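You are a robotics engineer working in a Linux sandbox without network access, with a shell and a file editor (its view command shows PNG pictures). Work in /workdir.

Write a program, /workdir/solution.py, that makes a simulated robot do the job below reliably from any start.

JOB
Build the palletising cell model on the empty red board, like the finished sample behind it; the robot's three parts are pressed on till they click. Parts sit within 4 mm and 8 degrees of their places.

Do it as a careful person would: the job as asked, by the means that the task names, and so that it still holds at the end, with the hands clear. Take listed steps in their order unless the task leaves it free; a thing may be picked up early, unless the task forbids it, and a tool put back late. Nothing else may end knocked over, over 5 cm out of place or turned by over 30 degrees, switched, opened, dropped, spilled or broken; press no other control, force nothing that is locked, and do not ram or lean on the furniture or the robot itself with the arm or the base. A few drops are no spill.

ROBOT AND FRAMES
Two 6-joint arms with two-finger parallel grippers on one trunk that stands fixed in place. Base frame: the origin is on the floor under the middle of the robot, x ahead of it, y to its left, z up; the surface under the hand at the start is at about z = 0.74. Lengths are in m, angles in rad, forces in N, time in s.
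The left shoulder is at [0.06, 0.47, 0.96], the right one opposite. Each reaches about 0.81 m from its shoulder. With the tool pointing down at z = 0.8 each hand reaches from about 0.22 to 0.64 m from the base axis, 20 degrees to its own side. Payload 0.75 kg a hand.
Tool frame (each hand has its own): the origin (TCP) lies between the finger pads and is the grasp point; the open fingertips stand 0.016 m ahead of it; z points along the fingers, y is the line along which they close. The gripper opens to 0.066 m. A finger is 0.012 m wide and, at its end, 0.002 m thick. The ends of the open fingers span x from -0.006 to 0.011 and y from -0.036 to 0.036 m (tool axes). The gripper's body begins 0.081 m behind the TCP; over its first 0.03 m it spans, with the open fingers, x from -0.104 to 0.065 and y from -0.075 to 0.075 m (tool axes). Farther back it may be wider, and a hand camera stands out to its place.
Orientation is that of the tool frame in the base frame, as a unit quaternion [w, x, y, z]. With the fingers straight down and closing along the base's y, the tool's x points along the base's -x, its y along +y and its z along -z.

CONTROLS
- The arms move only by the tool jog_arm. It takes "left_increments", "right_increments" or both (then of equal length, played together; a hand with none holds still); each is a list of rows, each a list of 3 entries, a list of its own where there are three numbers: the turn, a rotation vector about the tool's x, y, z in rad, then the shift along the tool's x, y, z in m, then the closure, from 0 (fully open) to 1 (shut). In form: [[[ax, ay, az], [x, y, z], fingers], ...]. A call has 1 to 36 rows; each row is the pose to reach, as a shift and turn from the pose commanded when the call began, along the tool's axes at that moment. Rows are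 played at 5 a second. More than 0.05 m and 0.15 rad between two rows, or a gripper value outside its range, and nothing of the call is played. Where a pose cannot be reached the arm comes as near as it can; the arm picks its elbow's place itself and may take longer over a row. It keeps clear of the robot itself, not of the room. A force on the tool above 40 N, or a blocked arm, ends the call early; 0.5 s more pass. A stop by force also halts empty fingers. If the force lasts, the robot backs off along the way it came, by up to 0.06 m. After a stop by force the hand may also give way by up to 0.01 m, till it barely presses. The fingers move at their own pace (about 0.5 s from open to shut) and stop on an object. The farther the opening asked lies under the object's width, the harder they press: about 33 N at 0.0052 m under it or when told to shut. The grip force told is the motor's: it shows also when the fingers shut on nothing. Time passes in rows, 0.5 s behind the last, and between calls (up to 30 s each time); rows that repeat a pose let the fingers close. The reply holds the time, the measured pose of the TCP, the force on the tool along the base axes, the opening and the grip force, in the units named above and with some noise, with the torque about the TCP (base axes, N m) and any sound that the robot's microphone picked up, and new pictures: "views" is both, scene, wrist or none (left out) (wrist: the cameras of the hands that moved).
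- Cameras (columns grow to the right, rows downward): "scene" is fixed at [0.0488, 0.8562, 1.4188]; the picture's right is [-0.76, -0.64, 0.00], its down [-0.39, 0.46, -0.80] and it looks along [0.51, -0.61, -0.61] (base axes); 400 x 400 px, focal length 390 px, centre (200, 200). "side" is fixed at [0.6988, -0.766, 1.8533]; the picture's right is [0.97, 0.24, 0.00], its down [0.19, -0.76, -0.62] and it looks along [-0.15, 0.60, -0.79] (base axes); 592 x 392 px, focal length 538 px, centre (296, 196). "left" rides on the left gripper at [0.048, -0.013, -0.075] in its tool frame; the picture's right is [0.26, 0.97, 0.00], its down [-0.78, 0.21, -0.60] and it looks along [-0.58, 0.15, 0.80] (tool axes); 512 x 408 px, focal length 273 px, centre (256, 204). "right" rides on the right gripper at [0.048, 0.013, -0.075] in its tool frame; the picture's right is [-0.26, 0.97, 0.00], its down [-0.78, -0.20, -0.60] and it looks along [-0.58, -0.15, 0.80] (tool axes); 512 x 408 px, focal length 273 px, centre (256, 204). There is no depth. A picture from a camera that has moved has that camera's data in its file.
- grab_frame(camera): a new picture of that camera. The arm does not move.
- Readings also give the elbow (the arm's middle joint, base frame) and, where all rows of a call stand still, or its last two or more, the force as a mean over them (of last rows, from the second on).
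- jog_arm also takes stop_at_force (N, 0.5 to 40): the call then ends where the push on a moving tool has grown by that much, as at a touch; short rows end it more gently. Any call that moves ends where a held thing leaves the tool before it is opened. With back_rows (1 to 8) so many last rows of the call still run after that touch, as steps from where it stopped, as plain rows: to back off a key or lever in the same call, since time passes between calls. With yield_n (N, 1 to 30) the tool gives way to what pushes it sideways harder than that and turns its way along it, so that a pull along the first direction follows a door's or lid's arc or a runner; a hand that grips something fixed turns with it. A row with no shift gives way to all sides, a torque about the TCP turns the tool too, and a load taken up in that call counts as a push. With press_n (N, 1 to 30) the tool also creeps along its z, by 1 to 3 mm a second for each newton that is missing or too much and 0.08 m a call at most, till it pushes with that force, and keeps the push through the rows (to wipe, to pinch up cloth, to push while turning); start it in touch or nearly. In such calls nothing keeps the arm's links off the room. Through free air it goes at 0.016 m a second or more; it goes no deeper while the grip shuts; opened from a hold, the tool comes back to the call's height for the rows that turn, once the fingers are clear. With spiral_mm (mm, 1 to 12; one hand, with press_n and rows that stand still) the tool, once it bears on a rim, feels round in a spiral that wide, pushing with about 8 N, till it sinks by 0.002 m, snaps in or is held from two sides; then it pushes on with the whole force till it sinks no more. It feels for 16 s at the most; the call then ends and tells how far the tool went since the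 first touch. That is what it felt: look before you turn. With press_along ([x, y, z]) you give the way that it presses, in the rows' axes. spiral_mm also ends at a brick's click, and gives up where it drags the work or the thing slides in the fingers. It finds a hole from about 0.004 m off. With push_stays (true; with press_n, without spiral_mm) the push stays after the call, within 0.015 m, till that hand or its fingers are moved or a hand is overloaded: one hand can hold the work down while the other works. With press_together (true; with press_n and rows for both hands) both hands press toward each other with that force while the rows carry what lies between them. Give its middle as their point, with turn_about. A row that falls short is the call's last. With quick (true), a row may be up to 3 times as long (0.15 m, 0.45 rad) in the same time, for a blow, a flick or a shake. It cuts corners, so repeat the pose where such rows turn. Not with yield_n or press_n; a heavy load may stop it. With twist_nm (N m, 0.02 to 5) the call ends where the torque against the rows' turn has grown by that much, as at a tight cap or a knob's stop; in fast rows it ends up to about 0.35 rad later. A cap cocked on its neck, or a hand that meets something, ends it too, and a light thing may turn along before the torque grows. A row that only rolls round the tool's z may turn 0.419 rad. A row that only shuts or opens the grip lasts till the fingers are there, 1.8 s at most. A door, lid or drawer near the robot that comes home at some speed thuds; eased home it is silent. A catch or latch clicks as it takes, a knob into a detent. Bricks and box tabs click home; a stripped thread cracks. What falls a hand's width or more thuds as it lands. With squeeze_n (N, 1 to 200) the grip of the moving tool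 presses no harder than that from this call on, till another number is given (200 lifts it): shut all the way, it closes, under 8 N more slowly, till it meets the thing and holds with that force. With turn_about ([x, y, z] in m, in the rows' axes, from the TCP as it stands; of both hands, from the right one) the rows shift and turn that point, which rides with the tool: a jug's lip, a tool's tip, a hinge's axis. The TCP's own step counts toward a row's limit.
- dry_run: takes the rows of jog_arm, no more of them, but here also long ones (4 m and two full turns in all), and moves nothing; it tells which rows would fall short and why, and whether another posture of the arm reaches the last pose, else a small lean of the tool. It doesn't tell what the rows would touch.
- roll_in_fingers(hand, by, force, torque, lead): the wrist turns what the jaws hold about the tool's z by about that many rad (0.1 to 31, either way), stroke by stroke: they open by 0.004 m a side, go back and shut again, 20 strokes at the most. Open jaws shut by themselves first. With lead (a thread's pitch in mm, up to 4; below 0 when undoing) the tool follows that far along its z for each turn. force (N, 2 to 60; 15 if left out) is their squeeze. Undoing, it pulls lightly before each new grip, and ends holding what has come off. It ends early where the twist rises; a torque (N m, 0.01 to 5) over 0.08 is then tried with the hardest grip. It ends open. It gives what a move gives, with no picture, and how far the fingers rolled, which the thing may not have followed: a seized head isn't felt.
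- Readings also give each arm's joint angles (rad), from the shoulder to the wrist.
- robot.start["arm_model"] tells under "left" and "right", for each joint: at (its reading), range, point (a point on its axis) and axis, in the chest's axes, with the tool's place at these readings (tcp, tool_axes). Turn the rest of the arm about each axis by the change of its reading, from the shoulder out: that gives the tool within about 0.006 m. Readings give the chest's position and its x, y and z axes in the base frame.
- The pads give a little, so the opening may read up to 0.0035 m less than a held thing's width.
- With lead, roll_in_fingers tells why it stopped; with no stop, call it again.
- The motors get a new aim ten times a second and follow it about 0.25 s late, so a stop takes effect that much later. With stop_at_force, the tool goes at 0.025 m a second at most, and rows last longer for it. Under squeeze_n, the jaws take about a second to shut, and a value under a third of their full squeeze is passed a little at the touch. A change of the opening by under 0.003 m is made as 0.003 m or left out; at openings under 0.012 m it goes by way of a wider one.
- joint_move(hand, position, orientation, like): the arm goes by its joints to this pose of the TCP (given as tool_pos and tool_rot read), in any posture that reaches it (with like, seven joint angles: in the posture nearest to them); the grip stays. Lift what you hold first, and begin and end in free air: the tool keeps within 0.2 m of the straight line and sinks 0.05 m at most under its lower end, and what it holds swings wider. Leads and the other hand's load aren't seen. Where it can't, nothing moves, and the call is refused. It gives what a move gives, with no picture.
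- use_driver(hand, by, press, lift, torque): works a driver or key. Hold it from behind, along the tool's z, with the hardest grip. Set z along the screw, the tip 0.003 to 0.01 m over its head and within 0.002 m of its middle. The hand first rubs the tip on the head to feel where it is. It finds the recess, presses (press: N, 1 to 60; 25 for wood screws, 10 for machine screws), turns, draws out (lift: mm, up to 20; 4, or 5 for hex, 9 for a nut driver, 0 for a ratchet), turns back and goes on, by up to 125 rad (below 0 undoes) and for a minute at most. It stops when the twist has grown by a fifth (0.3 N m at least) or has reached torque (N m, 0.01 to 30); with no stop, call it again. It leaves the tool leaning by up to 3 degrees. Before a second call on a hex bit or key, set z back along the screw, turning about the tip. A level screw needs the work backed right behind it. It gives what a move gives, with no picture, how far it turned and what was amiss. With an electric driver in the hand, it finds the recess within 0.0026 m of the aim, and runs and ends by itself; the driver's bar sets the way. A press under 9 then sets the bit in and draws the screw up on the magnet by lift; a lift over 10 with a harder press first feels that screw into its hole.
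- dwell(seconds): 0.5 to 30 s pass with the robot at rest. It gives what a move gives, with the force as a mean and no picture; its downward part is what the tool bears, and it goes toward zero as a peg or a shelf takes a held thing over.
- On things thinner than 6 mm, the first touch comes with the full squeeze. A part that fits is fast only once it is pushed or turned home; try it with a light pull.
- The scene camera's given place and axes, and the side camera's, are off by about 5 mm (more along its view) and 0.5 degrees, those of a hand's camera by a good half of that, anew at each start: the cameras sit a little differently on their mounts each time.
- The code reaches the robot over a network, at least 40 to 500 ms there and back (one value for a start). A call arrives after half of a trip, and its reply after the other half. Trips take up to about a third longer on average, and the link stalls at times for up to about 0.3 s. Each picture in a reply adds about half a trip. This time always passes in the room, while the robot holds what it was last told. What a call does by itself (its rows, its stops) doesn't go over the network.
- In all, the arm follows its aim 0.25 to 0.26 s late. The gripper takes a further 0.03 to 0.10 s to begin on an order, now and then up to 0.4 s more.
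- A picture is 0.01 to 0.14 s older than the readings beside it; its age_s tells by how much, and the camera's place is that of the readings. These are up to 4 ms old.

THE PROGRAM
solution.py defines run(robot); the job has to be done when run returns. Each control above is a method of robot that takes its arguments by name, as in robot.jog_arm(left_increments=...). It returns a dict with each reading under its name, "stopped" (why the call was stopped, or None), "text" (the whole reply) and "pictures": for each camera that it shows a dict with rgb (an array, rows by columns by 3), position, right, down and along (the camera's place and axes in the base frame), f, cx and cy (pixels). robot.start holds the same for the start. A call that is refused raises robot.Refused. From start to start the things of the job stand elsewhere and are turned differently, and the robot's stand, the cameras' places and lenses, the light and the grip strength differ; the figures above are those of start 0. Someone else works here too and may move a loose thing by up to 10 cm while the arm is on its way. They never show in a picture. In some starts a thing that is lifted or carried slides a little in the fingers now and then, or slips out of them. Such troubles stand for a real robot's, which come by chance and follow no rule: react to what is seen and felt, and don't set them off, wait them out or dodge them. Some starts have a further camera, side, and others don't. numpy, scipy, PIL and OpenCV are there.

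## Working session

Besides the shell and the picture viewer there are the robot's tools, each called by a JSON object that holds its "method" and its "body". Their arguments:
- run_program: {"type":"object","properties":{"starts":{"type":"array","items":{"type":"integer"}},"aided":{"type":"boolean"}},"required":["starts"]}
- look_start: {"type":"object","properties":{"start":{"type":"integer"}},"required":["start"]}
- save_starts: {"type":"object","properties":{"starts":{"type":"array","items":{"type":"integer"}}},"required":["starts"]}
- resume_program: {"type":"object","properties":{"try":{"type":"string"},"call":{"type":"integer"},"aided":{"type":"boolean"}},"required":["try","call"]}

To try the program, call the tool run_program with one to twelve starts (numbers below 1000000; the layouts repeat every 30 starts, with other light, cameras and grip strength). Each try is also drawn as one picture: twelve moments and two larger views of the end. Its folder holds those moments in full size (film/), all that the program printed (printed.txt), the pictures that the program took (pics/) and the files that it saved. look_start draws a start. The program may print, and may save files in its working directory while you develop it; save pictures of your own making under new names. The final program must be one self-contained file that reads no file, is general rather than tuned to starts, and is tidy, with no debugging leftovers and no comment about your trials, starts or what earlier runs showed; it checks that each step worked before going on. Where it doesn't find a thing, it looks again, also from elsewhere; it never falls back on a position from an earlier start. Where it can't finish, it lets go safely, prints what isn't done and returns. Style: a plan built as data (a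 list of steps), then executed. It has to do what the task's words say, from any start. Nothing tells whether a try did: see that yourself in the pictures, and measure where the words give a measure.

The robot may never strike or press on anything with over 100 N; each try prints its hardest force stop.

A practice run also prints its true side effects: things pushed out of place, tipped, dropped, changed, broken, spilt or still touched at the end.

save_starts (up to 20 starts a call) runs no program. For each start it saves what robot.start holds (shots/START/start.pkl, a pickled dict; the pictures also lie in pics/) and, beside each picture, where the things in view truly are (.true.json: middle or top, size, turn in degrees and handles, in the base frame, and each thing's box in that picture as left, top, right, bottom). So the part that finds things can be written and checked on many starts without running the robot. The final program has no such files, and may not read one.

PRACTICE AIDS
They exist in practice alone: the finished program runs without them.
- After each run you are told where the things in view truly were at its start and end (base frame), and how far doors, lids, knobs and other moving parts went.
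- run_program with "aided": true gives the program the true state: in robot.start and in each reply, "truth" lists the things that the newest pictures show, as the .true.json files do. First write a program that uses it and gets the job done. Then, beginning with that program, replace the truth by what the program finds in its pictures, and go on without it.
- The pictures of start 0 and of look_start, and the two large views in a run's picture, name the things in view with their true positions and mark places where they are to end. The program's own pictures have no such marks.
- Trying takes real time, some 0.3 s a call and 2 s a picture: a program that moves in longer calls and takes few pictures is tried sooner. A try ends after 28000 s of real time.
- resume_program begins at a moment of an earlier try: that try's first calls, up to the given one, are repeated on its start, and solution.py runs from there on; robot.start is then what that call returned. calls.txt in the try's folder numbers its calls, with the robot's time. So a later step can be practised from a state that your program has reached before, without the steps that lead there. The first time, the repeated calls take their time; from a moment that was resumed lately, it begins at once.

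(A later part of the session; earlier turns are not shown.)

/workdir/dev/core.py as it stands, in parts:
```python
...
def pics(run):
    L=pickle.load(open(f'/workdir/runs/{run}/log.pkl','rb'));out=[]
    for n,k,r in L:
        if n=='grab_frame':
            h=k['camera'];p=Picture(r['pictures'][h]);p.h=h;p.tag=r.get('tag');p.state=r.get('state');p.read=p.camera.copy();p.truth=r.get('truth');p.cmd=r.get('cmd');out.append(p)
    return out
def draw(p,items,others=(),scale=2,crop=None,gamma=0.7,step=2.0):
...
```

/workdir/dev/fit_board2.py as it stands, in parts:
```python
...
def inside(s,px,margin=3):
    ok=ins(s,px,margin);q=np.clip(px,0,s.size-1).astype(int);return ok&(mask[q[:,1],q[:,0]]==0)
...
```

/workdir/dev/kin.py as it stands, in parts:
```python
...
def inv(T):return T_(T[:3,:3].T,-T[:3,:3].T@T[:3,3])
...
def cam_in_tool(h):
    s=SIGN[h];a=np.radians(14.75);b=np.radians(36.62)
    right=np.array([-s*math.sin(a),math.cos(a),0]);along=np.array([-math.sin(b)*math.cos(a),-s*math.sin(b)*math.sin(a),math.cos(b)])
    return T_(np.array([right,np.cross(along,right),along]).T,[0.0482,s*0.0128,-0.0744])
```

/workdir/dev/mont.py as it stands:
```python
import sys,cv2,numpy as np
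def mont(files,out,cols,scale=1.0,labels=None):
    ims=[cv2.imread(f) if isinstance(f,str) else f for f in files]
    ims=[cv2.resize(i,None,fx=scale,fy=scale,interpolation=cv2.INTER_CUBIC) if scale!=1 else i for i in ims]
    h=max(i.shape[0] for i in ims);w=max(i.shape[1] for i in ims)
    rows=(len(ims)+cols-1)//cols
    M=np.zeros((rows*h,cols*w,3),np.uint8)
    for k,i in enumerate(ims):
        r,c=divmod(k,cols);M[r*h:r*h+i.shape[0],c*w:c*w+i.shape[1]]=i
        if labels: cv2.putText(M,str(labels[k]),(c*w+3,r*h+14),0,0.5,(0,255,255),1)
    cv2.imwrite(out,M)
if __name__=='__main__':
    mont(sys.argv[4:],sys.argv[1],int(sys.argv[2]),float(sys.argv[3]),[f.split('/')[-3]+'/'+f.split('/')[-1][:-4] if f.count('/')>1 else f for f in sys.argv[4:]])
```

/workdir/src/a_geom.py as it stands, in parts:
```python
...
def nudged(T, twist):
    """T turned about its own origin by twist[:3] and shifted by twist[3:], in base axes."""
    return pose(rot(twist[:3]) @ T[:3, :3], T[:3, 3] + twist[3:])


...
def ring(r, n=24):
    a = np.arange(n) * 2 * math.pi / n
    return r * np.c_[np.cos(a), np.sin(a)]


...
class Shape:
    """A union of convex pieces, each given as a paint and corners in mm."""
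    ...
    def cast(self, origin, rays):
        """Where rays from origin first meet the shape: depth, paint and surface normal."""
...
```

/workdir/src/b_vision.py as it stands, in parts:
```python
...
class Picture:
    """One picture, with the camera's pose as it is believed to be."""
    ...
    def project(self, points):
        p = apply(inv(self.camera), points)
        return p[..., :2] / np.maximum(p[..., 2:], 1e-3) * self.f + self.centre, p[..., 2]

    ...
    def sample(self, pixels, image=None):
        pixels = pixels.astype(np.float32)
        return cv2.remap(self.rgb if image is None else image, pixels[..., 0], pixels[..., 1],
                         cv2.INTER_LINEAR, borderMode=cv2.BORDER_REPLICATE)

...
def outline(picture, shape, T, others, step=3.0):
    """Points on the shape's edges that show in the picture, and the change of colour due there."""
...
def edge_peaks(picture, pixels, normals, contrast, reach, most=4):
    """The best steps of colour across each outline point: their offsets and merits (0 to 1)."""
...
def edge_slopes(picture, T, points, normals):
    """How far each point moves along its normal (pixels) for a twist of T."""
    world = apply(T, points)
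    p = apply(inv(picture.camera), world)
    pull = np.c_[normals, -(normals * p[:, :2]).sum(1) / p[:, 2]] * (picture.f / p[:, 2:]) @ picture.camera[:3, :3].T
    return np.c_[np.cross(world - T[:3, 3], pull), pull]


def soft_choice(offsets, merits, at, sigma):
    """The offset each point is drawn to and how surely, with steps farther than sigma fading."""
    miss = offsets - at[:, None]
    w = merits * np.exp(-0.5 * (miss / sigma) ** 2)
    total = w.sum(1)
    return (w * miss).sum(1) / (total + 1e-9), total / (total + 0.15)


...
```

View /workdir/view/a.png

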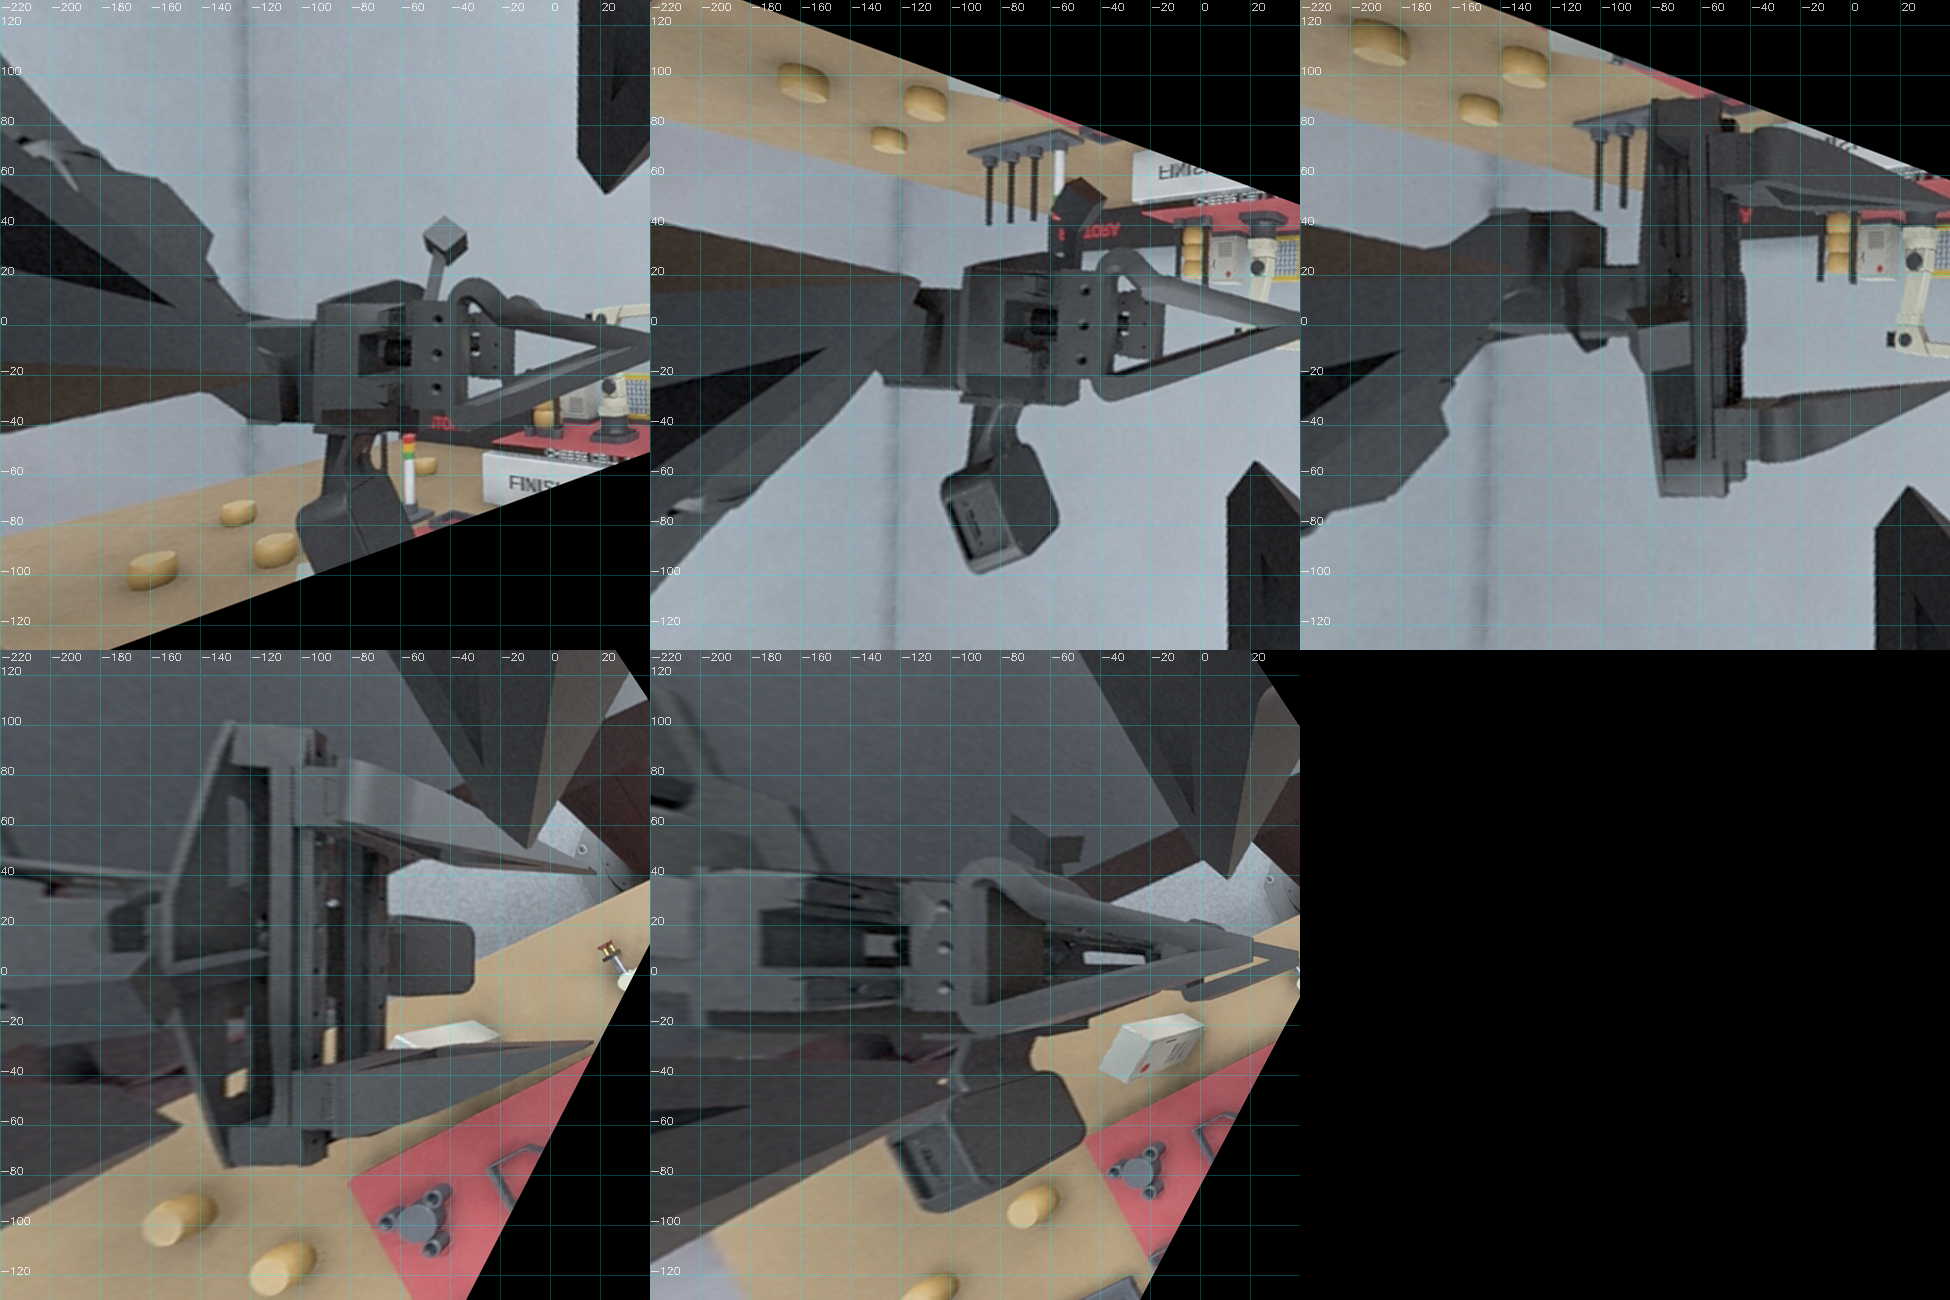

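View /workdir/view/b.png

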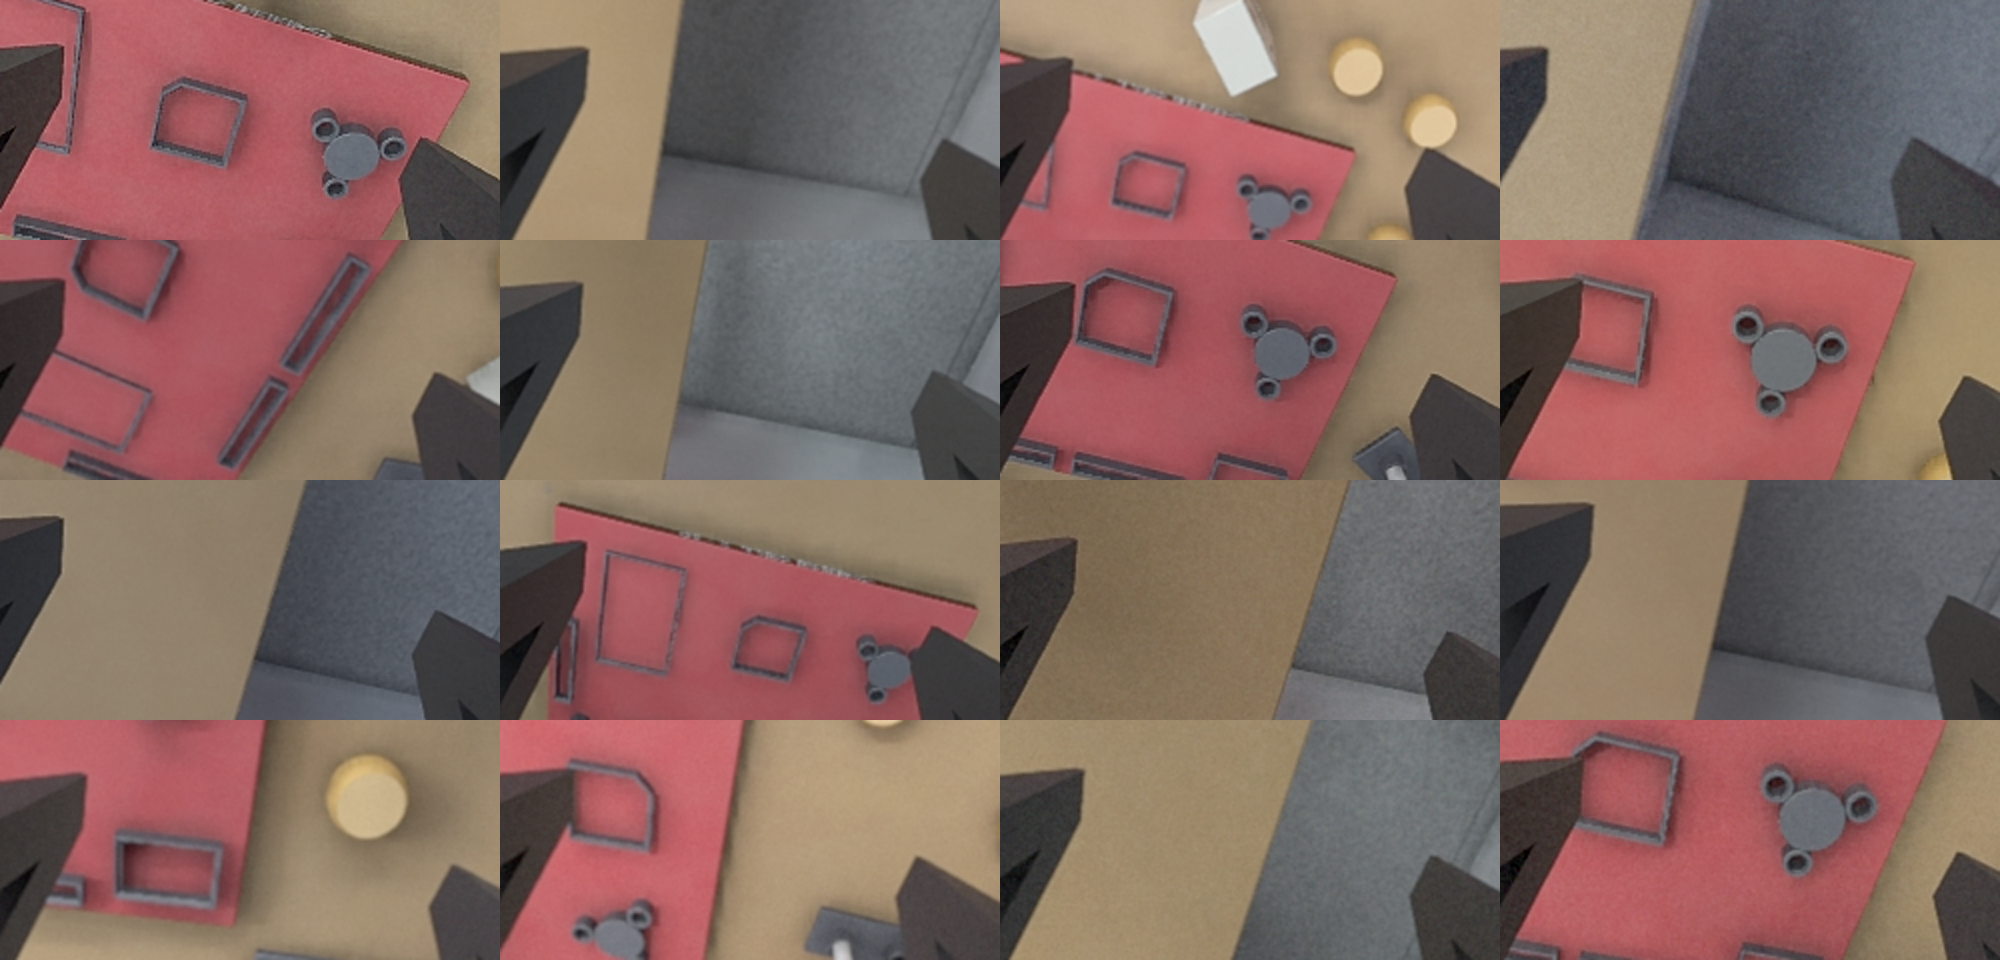

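```bash
cd /workdir/dev; export OMP_NUM_THREADS=1 OPENBLAS_NUM_THREADS=1; cat > fit_finger.py <<'E'
from core import *
import kin
from scipy.optimize import least_squares
S=pics('009_start0')
W=[66,52.8,39.6,26.4,13.2,0]*2
def fingers(P,w):
    g=type('g',(),P);out=[]
    blade=np.array([(g.xa,g.y0,g.zt),(g.xb,g.y0,g.zt),(g.xa,g.y0+g.t,g.zt),(g.xb,g.y0+g.t,g.zt),(g.xm,g.ymi,-60),(g.xm,g.ymo,-60),(g.xp,g.ypi,-45),(g.xp,g.ypo,-45)])
    c=ring(g.br,12)+[g.bx,g.bz];bulge=np.vstack([np.c_[c[:,0],np.full(12,y),c[:,1]] for y in(g.bi,g.bo)])
    for s in(1,-1):out+=[('finger',(k+[0,w/2,0])*[1,s,1]) for k in(blade,bulge)]
    return out
P=dict(xa=8,xb=-1.5,y0=-.5,zt=16,t=1,xm=-20,ymi=9,ymo=24,xp=18,ypi=7,ypo=20,br=11,bx=18,bz=-55,bi=8,bo=24)
views=[(p,w,p.h) for p,w in zip(S,W)]
for s in range(1,30):
    st=pickle.load(open(f'/workdir/shots/{s}/start.pkl','rb'))
    for h in('left','right'):p=Picture(st['pictures'][h]);p.h=h;views.append((p,66,(s,h)))
cams={k:np.zeros(6) for _,_,k in views};names=[k for k in P if k not in('ymo',)];P0=dict(P)
import b if False else None
E
sed -i '$d' fit_finger.py; cat >> fit_finger.py <<'E'
TABLE_Z=-10
PAINT_RGB[PAINT['finger']]=0
C0=np.diag([.3*DEG]*3+[3*MM]*3)**2
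for it,r in enumerate((16,12,8,5,3,2,2,1.5)):
    n=len(names);keys=list(cams);H=np.zeros((n+6*len(keys),)*2);g=np.zeros(len(H));H[:n,:n]=np.eye(n)/3**2;g[:n]=[(P0[k]-P[k])/9 for k in names];ss=cnt=0
    for j,k in enumerate(keys):i=n+6*j;H[i:i+6,i:i+6]=np.linalg.inv(C0);g[i:i+6]=-np.linalg.solve(C0,cams[k])
    for p,w,k in views:
        sh=Shape(fingers(P,w));D=[(np.vstack([c for _,c in fingers({**P,a:P[a]+.01},w)])*MM-sh.corners)/.01 for a in names]
        p.camera=nudged(kin.cam_in_tool(p.h),cams[k]);T=np.eye(4)
        L=outline(p,sh,T,[],4.);ok=L.weight>.7;pts=L.points[ok];nr=L.normals[ok];e,t=L.where[0][ok],L.where[1][ok]
        px=p.project(pts)[0];inside=p.cast(px+nr,[(sh,T)])[3]==0;con=np.where(inside[:,None],-1,1)*np.array([70,70,70.])
        o,me=edge_peaks(p,px,nr,con,int(r)+2);miss,sure=soft_choice(o,me,np.zeros(len(o)),r/2)
        Jp=edge_slopes(p,T,pts,nr)[:,3:];Jc=-np.c_[np.cross(pts-p.camera[:3,3],Jp),Jp]
        A=np.array([((d[sh.ends[e,0]]*(1-t[:,None])+d[sh.ends[e,1]]*t[:,None])*Jp).sum(1) for d in D]).T
        wt=sure*np.where(sh.edge_piece[e]%2==0,1,.1)/(r/2)**2*.3;i=n+6*keys.index(k);ix=np.r_[0:n,i:i+6];J=np.c_[A,Jc]
        H[np.ix_(ix,ix)]+=J.T@(wt[:,None]*J);g[ix]+=J.T@(wt*miss);ss+=wt@miss**2;cnt+=wt.sum()
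    d=np.linalg.solve(H,g)
    for a,x in zip(names,d):P[a]+=x
    for j,k in enumerate(keys):cams[k]=cams[k]+d[n+6*j:n+6*j+6]
    print(r,(ss/cnt)**.5)
print({k:round(v,2) for k,v in P.items()});A=np.array(list(cams.values()))*np.r_[[1/DEG]*3,[1000]*3];print(A.mean(0),A.std(0));print(A[:8])
pickle.dump(cams,open('cams.pkl','wb'))
mont([draw(views[i][0],[(Shape(fingers(P,views[i][1])),np.eye(4))],scale=1.5) for i in(0,3,4,9,14,21)],'/workdir/view/a.png',3)
E
python fit_finger.py
```

```text
Traceback (most recent call last):
  File "/workdir/dev/fit_finger.py", line 29, in <module>
    o,me=edge_peaks(p,px,nr,con,int(r)+2);miss,sure=soft_choice(o,me,np.zeros(len(o)),r/2)
         ~~~~~~~~~~^^^^^^^^^^^^^^^^^^^^^^
  File "/workdir/src/b_vision.py", line 100, in edge_peaks
    profile = sum(picture.sample(line + s * side) for s in (-1, 0, 1)) / 3
              ~~~^^^^^^^^^^^^^^^^^^^^^^^^^^^^^^^^^^^^^^^^^^^^^^^^^^^^^
  File "/workdir/src/b_vision.py", line 100, in <genexpr>
    profile = sum(picture.sample(line + s * side) for s in (-1, 0, 1)) / 3
                  ~~~~~~~~~~~~~~^^^^^^^^^^^^^^^^^
  File "/workdir/src/b_vision.py", line 37, in sample
    return cv2.remap(self.rgb if image is None else image, pixels[..., 0], pixels[..., 1],
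           ~~~~~~~~~^^^^^^^^^^^^^^^^^^^^^^^^^^^^^^^^^^^^^^^^^^^^^^^^^^^^^^^^^^^^^^^^^^^^^^
cv2.error: OpenCV(4.12.0) /io/opencv/modules/imgproc/src/imgwarp.cpp:1703: error: (-215:Assertion failed) !_map1.empty() in function 'remap'
```

```bash
cd /workdir/dev; export OMP_NUM_THREADS=1 OPENBLAS_NUM_THREADS=1; sed -i 's/^        px=p.project(pts)\[0\];inside/        if not len(pts):print(it,k,w,len(L.points),P,cams[k]);continue\n        px=p.project(pts)[0];inside/' fit_finger.py; python fit_finger.py 2>&1 | cut -c1-400 | head -30
```

```text
0 left 66 149 {'xa': 8, 'xb': -1.5, 'y0': -0.5, 'zt': 16, 't': 1, 'xm': -20, 'ymi': 9, 'ymo': 24, 'xp': 18, 'ypi': 7, 'ypo': 20, 'br': 11, 'bx': 18, 'bz': -55, 'bi': 8, 'bo': 24} [0. 0. 0. 0. 0. 0.]
0 left 52.8 227 {'xa': 8, 'xb': -1.5, 'y0': -0.5, 'zt': 16, 't': 1, 'xm': -20, 'ymi': 9, 'ymo': 24, 'xp': 18, 'ypi': 7, 'ypo': 20, 'br': 11, 'bx': 18, 'bz': -55, 'bi': 8, 'bo': 24} [0. 0. 0. 0. 0. 0.]
0 left 39.6 265 {'xa': 8, 'xb': -1.5, 'y0': -0.5, 'zt': 16, 't': 1, 'xm': -20, 'ymi': 9, 'ymo': 24, 'xp': 18, 'ypi': 7, 'ypo': 20, 'br': 11, 'bx': 18, 'bz': -55, 'bi': 8, 'bo': 24} [0. 0. 0. 0. 0. 0.]
0 left 26.4 318 {'xa': 8, 'xb': -1.5, 'y0': -0.5, 'zt': 16, 't': 1, 'xm': -20, 'ymi': 9, 'ymo': 24, 'xp': 18, 'ypi': 7, 'ypo': 20, 'br': 11, 'bx': 18, 'bz': -55, 'bi': 8, 'bo': 24} [0. 0. 0. 0. 0. 0.]
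0 left 13.2 312 {'xa': 8, 'xb': -1.5, 'y0': -0.5, 'zt': 16, 't': 1, 'xm': -20, 'ymi': 9, 'ymo': 24, 'xp': 18, 'ypi': 7, 'ypo': 20, 'br': 11, 'bx': 18, 'bz': -55, 'bi': 8, 'bo': 24} [0. 0. 0. 0. 0. 0.]
0 left 0 173 {'xa': 8, 'xb': -1.5, 'y0': -0.5, 'zt': 16, 't': 1, 'xm': -20, 'ymi': 9, 'ymo': 24, 'xp': 18, 'ypi': 7, 'ypo': 20, 'br': 11, 'bx': 18, 'bz': -55, 'bi': 8, 'bo': 24} [0. 0. 0. 0. 0. 0.]
0 right 66 149 {'xa': 8, 'xb': -1.5, 'y0': -0.5, 'zt': 16, 't': 1, 'xm': -20, 'ymi': 9, 'ymo': 24, 'xp': 18, 'ypi': 7, 'ypo': 20, 'br': 11, 'bx': 18, 'bz': -55, 'bi': 8, 'bo': 24} [0. 0. 0. 0. 0. 0.]
0 right 52.8 227 {'xa': 8, 'xb': -1.5, 'y0': -0.5, 'zt': 16, 't': 1, 'xm': -20, 'ymi': 9, 'ymo': 24, 'xp': 18, 'ypi': 7, 'ypo': 20, 'br': 11, 'bx': 18, 'bz': -55, 'bi': 8, 'bo': 24} [0. 0. 0. 0. 0. 0.]
0 right 39.6 265 {'xa': 8, 'xb': -1.5, 'y0': -0.5, 'zt': 16, 't': 1, 'xm': -20, 'ymi': 9, 'ymo': 24, 'xp': 18, 'ypi': 7, 'ypo': 20, 'br': 11, 'bx': 18, 'bz': -55, 'bi': 8, 'bo': 24} [0. 0. 0. 0. 0. 0.]
0 right 26.4 318 {'xa': 8, 'xb': -1.5, 'y0': -0.5, 'zt': 16, 't': 1, 'xm': -20, 'ymi': 9, 'ymo': 24, 'xp': 18, 'ypi': 7, 'ypo': 20, 'br': 11, 'bx': 18, 'bz': -55, 'bi': 8, 'bo': 24} [0. 0. 0. 0. 0. 0.]
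0 right 13.2 312 {'xa': 8, 'xb': -1.5, 'y0': -0.5, 'zt': 16, 't': 1, 'xm': -20, 'ymi': 9, 'ymo': 24, 'xp': 18, 'ypi': 7, 'ypo': 20, 'br': 11, 'bx': 18, 'bz': -55, 'bi': 8, 'bo': 24} [0. 0. 0. 0. 0. 0.]
0 right 0 173 {'xa': 8, 'xb': -1.5, 'y0': -0.5, 'zt': 16, 't': 1, 'xm': -20, 'ymi': 9, 'ymo': 24, 'xp': 18, 'ypi': 7, 'ypo': 20, 'br': 11, 'bx': 18, 'bz': -55, 'bi': 8, 'bo': 24} [0. 0. 0. 0. 0. 0.]
0 (1, 'left') 66 149 {'xa': 8, 'xb': -1.5, 'y0': -0.5, 'zt': 16, 't': 1, 'xm': -20, 'ymi': 9, 'ymo': 24, 'xp': 18, 'ypi': 7, 'ypo': 20, 'br': 11, 'bx': 18, 'bz': -55, 'bi': 8, 'bo': 24} [0. 0. 0. 0. 0. 0.]
0 (1, 'right') 66 149 {'xa': 8, 'xb': -1.5, 'y0': -0.5, 'zt': 16, 't': 1, 'xm': -20, 'ymi': 9, 'ymo': 24, 'xp': 18, 'ypi': 7, 'ypo': 20, 'br': 11, 'bx': 18, 'bz': -55, 'bi': 8, 'bo': 24} [0. 0. 0. 0. 0. 0.]
0 (2, 'left') 66 149 {'xa': 8, 'xb': -1.5, 'y0': -0.5, 'zt': 16, 't': 1, 'xm': -20, 'ymi': 9, 'ymo': 24, 'xp': 18, 'ypi': 7, 'ypo': 20, 'br': 11, 'bx': 18, 'bz': -55, 'bi': 8, 'bo': 24} [0. 0. 0. 0. 0. 0.]
0 (2, 'right') 66 149 {'xa': 8, 'xb': -1.5, 'y0': -0.5, 'zt': 16, 't': 1, 'xm': -20, 'ymi': 9, 'ymo': 24, 'xp': 18, 'ypi': 7, 'ypo': 20, 'br': 11, 'bx': 18, 'bz': -55, 'bi': 8, 'bo': 24} [0. 0. 0. 0. 0. 0.]
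0 (3, 'left') 66 149 {'xa': 8, 'xb': -1.5, 'y0': -0.5, 'zt': 16, 't': 1, 'xm': -20, 'ymi': 9, 'ymo': 24, 'xp': 18, 'ypi': 7, 'ypo': 20, 'br': 11, 'bx': 18, 'bz': -55, 'bi': 8, 'bo': 24} [0. 0. 0. 0. 0. 0.]
0 (3, 'right') 66 149 {'xa': 8, 'xb': -1.5, 'y0': -0.5, 'zt': 16, 't': 1, 'xm': -20, 'ymi': 9, 'ymo': 24, 'xp': 18, 'ypi': 7, 'ypo': 20, 'br': 11, 'bx': 18, 'bz': -55, 'bi': 8, 'bo': 24} [0. 0. 0. 0. 0. 0.]
0 (4, 'left') 66 149 {'xa': 8, 'xb': -1.5, 'y0': -0.5, 'zt': 16, 't': 1, 'xm': -20, 'ymi': 9, 'ymo': 24, 'xp': 18, 'ypi': 7, 'ypo': 20, 'br': 11, 'bx': 18, 'bz': -55, 'bi': 8, 'bo': 24} [0. 0. 0. 0. 0. 0.]
0 (4, 'right') 66 149 {'xa': 8, 'xb': -1.5, 'y0': -0.5, 'zt': 16, 't': 1, 'xm': -20, 'ymi': 9, 'ymo': 24, 'xp': 18, 'ypi': 7, 'ypo': 20, 'br': 11, 'bx': 18, 'bz': -55, 'bi': 8, 'bo': 24} [0. 0. 0. 0. 0. 0.]
0 (5, 'left') 66 149 {'xa': 8, 'xb': -1.5, 'y0': -0.5, 'zt': 16, 't': 1, 'xm': -20, 'ymi': 9, 'ymo': 24, 'xp': 18, 'ypi': 7, 'ypo': 20, 'br': 11, 'bx': 18, 'bz': -55, 'bi': 8, 'bo': 24} [0. 0. 0. 0. 0. 0.]
0 (5, 'right') 66 149 {'xa': 8, 'xb': -1.5, 'y0': -0.5, 'zt': 16, 't': 1, 'xm': -20, 'ymi': 9, 'ymo': 24, 'xp': 18, 'ypi': 7, 'ypo': 20, 'br': 11, 'bx': 18, 'bz': -55, 'bi': 8, 'bo': 24} [0. 0. 0. 0. 0. 0.]
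0 (6, 'left') 66 149 {'xa': 8, 'xb': -1.5, 'y0': -0.5, 'zt': 16, 't': 1, 'xm': -20, 'ymi': 9, 'ymo': 24, 'xp': 18, 'ypi': 7, 'ypo': 20, 'br': 11, 'bx': 18, 'bz': -55, 'bi': 8, 'bo': 24} [0. 0. 0. 0. 0. 0.]
0 (6, 'right') 66 149 {'xa': 8, 'xb': -1.5, 'y0': -0.5, 'zt': 16, 't': 1, 'xm': -20, 'ymi': 9, 'ymo': 24, 'xp': 18, 'ypi': 7, 'ypo': 20, 'br': 11, 'bx': 18, 'bz': -55, 'bi': 8, 'bo': 24} [0. 0. 0. 0. 0. 0.]
0 (7, 'left') 66 149 {'xa': 8, 'xb': -1.5, 'y0': -0.5, 'zt': 16, 't': 1, 'xm': -20, 'ymi': 9, 'ymo': 24, 'xp': 18, 'ypi': 7, 'ypo': 20, 'br': 11, 'bx': 18, 'bz': -55, 'bi': 8, 'bo': 24} [0. 0. 0. 0. 0. 0.]
0 (7, 'right') 66 149 {'xa': 8, 'xb': -1.5, 'y0': -0.5, 'zt': 16, 't': 1, 'xm': -20, 'ymi': 9, 'ymo': 24, 'xp': 18, 'ypi': 7, 'ypo': 20, 'br': 11, 'bx': 18, 'bz': -55, 'bi': 8, 'bo': 24} [0. 0. 0. 0. 0. 0.]
0 (8, 'left') 66 149 {'xa': 8, 'xb': -1.5, 'y0': -0.5, 'zt': 16, 't': 1, 'xm': -20, 'ymi': 9, 'ymo': 24, 'xp': 18, 'ypi': 7, 'ypo': 20, 'br': 11, 'bx': 18, 'bz': -55, 'bi': 8, 'bo': 24} [0. 0. 0. 0. 0. 0.]
0 (8, 'right') 66 149 {'xa': 8, 'xb': -1.5, 'y0': -0.5, 'zt': 16, 't': 1, 'xm': -20, 'ymi': 9, 'ymo': 24, 'xp': 18, 'ypi': 7, 'ypo': 20, 'br': 11, 'bx': 18, 'bz': -55, 'bi': 8, 'bo': 24} [0. 0. 0. 0. 0. 0.]
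0 (9, 'left') 66 149 {'xa': 8, 'xb': -1.5, 'y0': -0.5, 'zt': 16, 't': 1, 'xm': -20, 'ymi': 9, 'ymo': 24, 'xp': 18, 'ypi': 7, 'ypo': 20, 'br': 11, 'bx': 18, 'bz': -55, 'bi': 8, 'bo': 24} [0. 0. 0. 0. 0. 0.]
0 (9, 'right') 66 149 {'xa': 8, 'xb': -1.5, 'y0': -0.5, 'zt': 16, 't': 1, 'xm': -20, 'ymi': 9, 'ymo': 24, 'xp': 18, 'ypi': 7, 'ypo': 20, 'br': 11, 'bx': 18, 'bz': -55, 'bi': 8, 'bo': 24} [0. 0. 0. 0. 0. 0.]
```

```bash
cd /workdir/dev; export OMP_NUM_THREADS=1 OPENBLAS_NUM_THREADS=1; sed -i 's/^TABLE_Z=-10/import core;core.TABLE_Z=-10/' fit_finger.py; python fit_finger.py 2>&1 | cut -c1-300 | head -22
```

```text
16 6.2792648777554865
12 4.353696373221953
8 3.163664336411129
5 2.038355570344129
3 1.1390308497001556
2 0.5985815091493787
2 0.43543342972297766
1.5 0.3230945676375241
{'xa': np.float64(8.87), 'xb': np.float64(-0.97), 'y0': np.float64(-0.17), 'zt': np.float64(13.11), 't': np.float64(1.52), 'xm': np.float64(-27.2), 'ymi': np.float64(7.04), 'ymo': 24, 'xp': np.float64(20.84), 'ypi': np.float64(5.46), 'ypo': np.float64(25.75), 'br': np.float64(10.42), 'bx': np.float6
[-0.01  0.01  0.01 -0.   -0.36 -0.17] [0.17 0.14 0.45 1.97 1.38 4.05]
[[-0.06 -0.07 -0.66  0.94  1.57 -2.48]
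 [-0.09 -0.01  0.   -2.36 -0.19  2.44]
 [ 0.11  0.13 -0.48  0.04 -2.15 -2.85]
 [-0.24  0.08 -0.31 -3.3   0.54  7.99]
 [-0.    0.04 -0.4   2.52  0.15 -2.4 ]
 [ 0.07 -0.23  0.34 -2.58 -3.82 -1.14]
 [-0.35 -0.2  -1.83 -3.23 -0.45 10.87]
 [ 0.1  -0.02  0.31  3.   -1.44 -0.03]]
```

View /workdir/view/a.png

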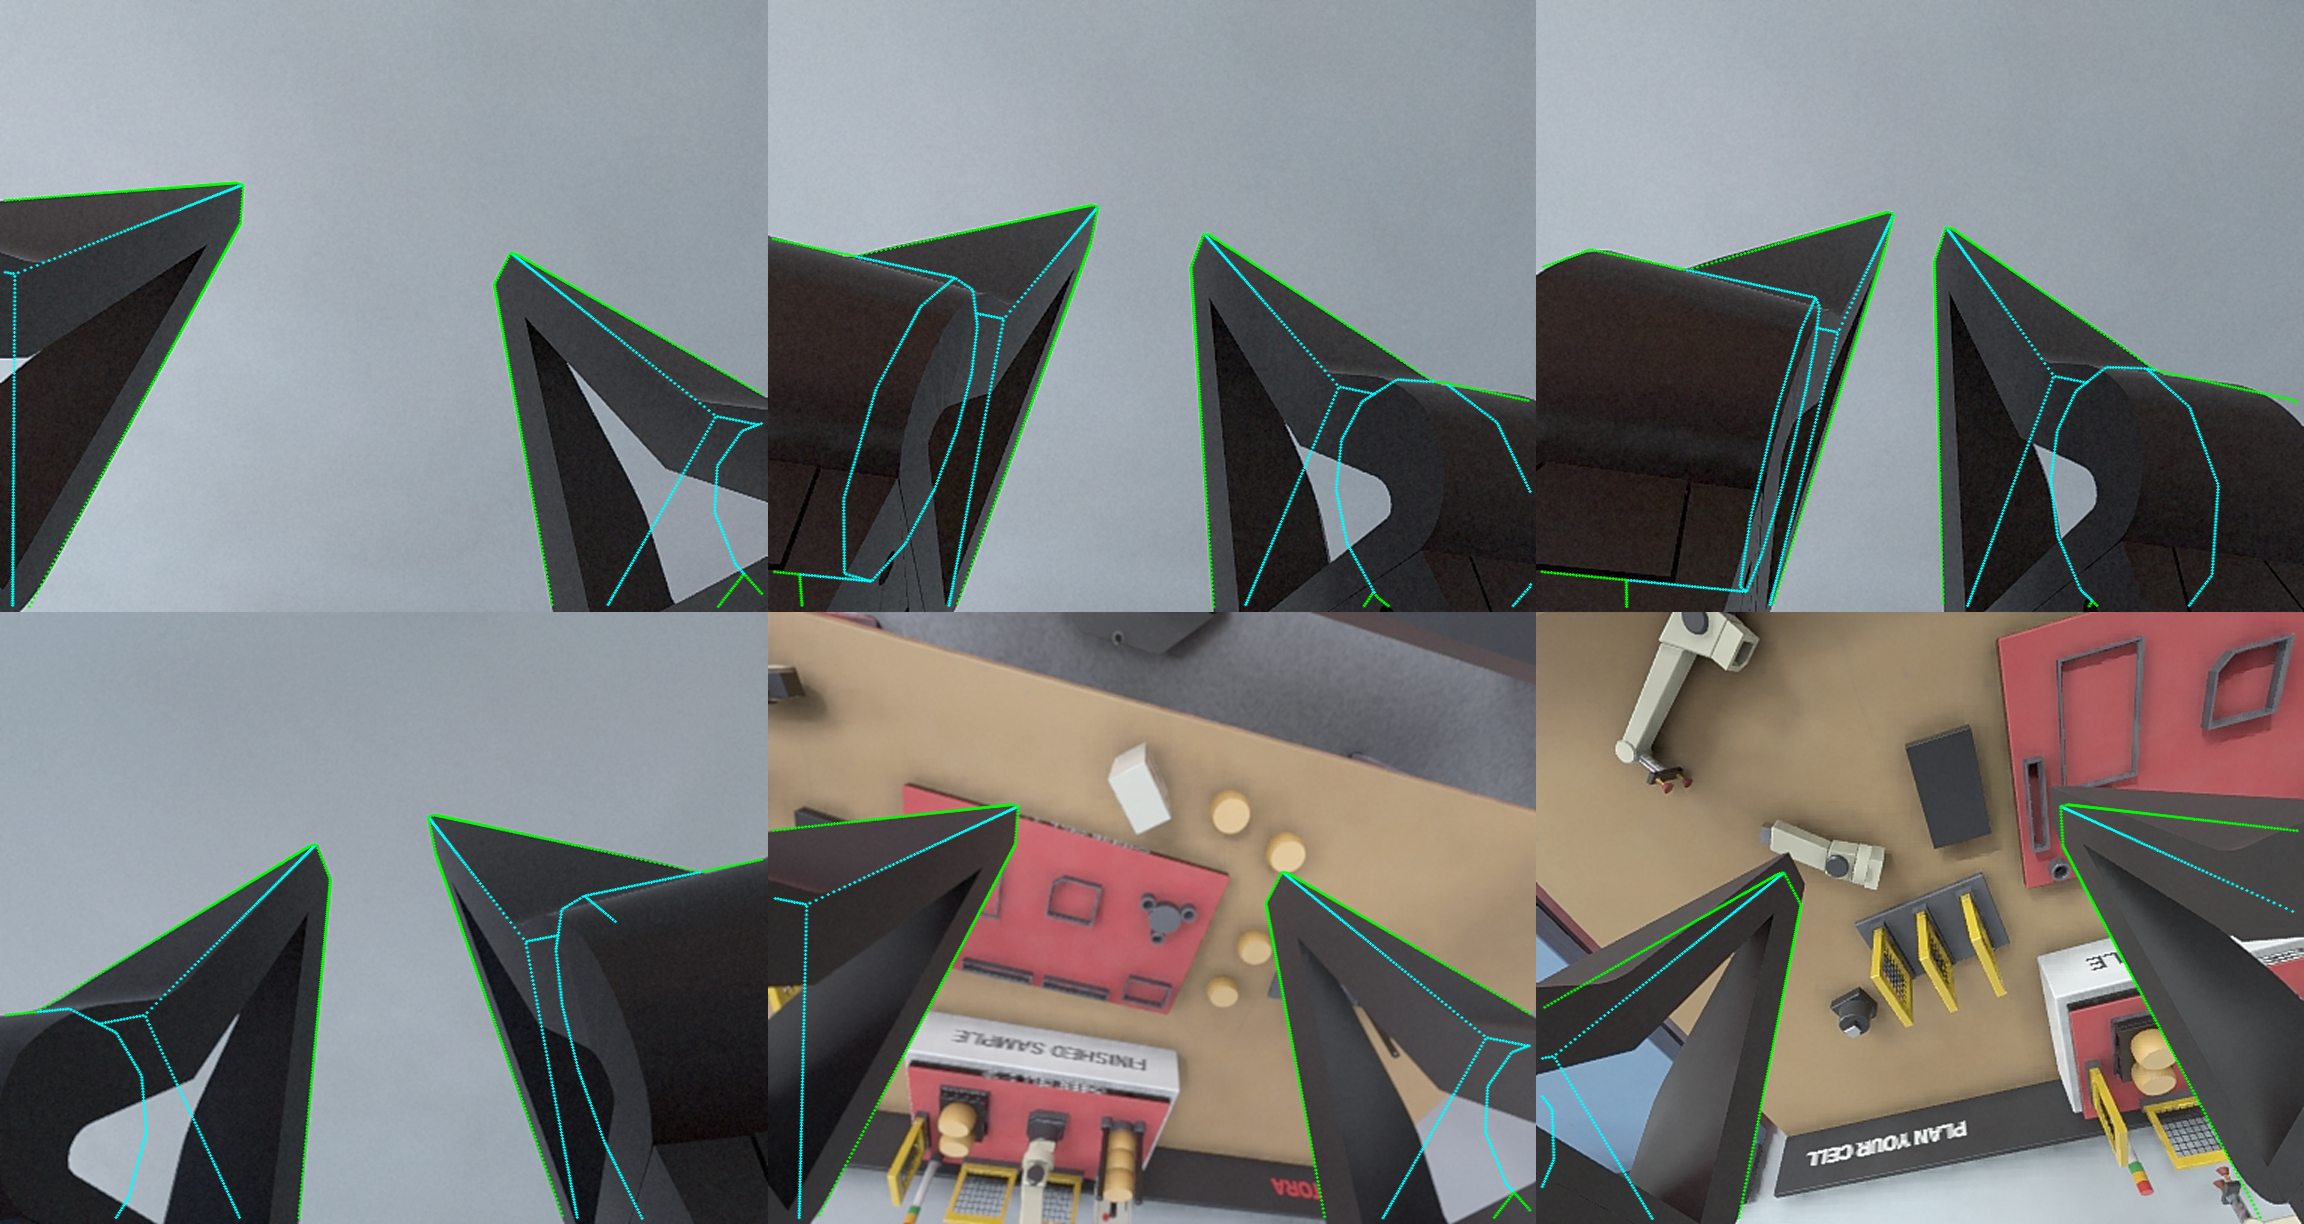

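```bash
cd /workdir/dev; export OMP_NUM_THREADS=1 OPENBLAS_NUM_THREADS=1; python - <<'E'
s=open('fit_finger.py').read()
s=s.replace("for it,r in enumerate((16,12,8,5,3,2,2,1.5)):","""P.update(xa=8.9,xb=-1,y0=-.17,zt=15,t=1.5,xm=-26,ymi=7,xp=21,ypi=5.5,ypo=25);P0=dict(P)
sh=Shape(fingers(P,66));G=np.array(list(itertools.product(*[np.arange(-7,7.1,.7)]*3)))*MM
for p,w,k in views:
    if w!=66:continue
    p.camera=kin.cam_in_tool(p.h);T=np.eye(4);L=outline(p,sh,T,[],8.);ok=L.weight>.7;pts=L.points[ok];nr=L.normals[ok]
    px=p.project(pts)[0];nr=nr*np.where(p.cast(px+nr,[(sh,T)])[3]==0,1,-1)[:,None]
    im=cv2.GaussianBlur(np.log(p.rgb.max(2)+10),(0,0),1.5);q=p.project(pts[None]-G[:,None])[0]
    sc=np.tanh((p.sample(q-2*nr,im)-p.sample(q+2*nr,im))*2).mean(1)-.003*((G/3/MM)**2).sum(1);cams[k][3:]=G[sc.argmax()]
for it,r in enumerate((5,4,3,3,2,2,1.5,1.5,1.5)):""").replace("round(v,2)","round(float(v),2)")
open('fit_finger.py','w').write(s)
E
python fit_finger.py 2>&1 | cut -c1-300 | tail -12
```

```text
1.5 0.2574100274818709
1.5 0.2544834325185799
{'xa': 8.76, 'xb': -1.18, 'y0': -0.1, 'zt': 14.08, 't': 1.66, 'xm': -27.32, 'ymi': 7.02, 'ymo': 24.0, 'xp': 20.88, 'ypi': 5.17, 'ypo': 26.54, 'br': 11.44, 'bx': 17.36, 'bz': -53.31, 'bi': 7.47, 'bo': 24.32}
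[-0.01 -0.02  0.04  0.04 -0.35 -1.47] [0.13 0.15 0.25 2.29 1.77 2.98]
[[ 0.   -0.04 -0.61  0.9   1.69 -1.6 ]
 [-0.15 -0.05 -0.05 -2.35 -0.31  3.43]
 [ 0.16  0.1  -0.42  0.06 -2.02 -1.95]
 [-0.04  0.06  0.47 -5.04  1.97  1.62]
 [ 0.04  0.02 -0.35  2.52  0.26 -1.46]
 [ 0.03 -0.23  0.31 -2.62 -3.91 -0.23]
 [-0.08 -0.04 -0.16  1.18  4.07 -0.31]
 [ 0.07 -0.05  0.26  3.   -1.55  0.95]]
```

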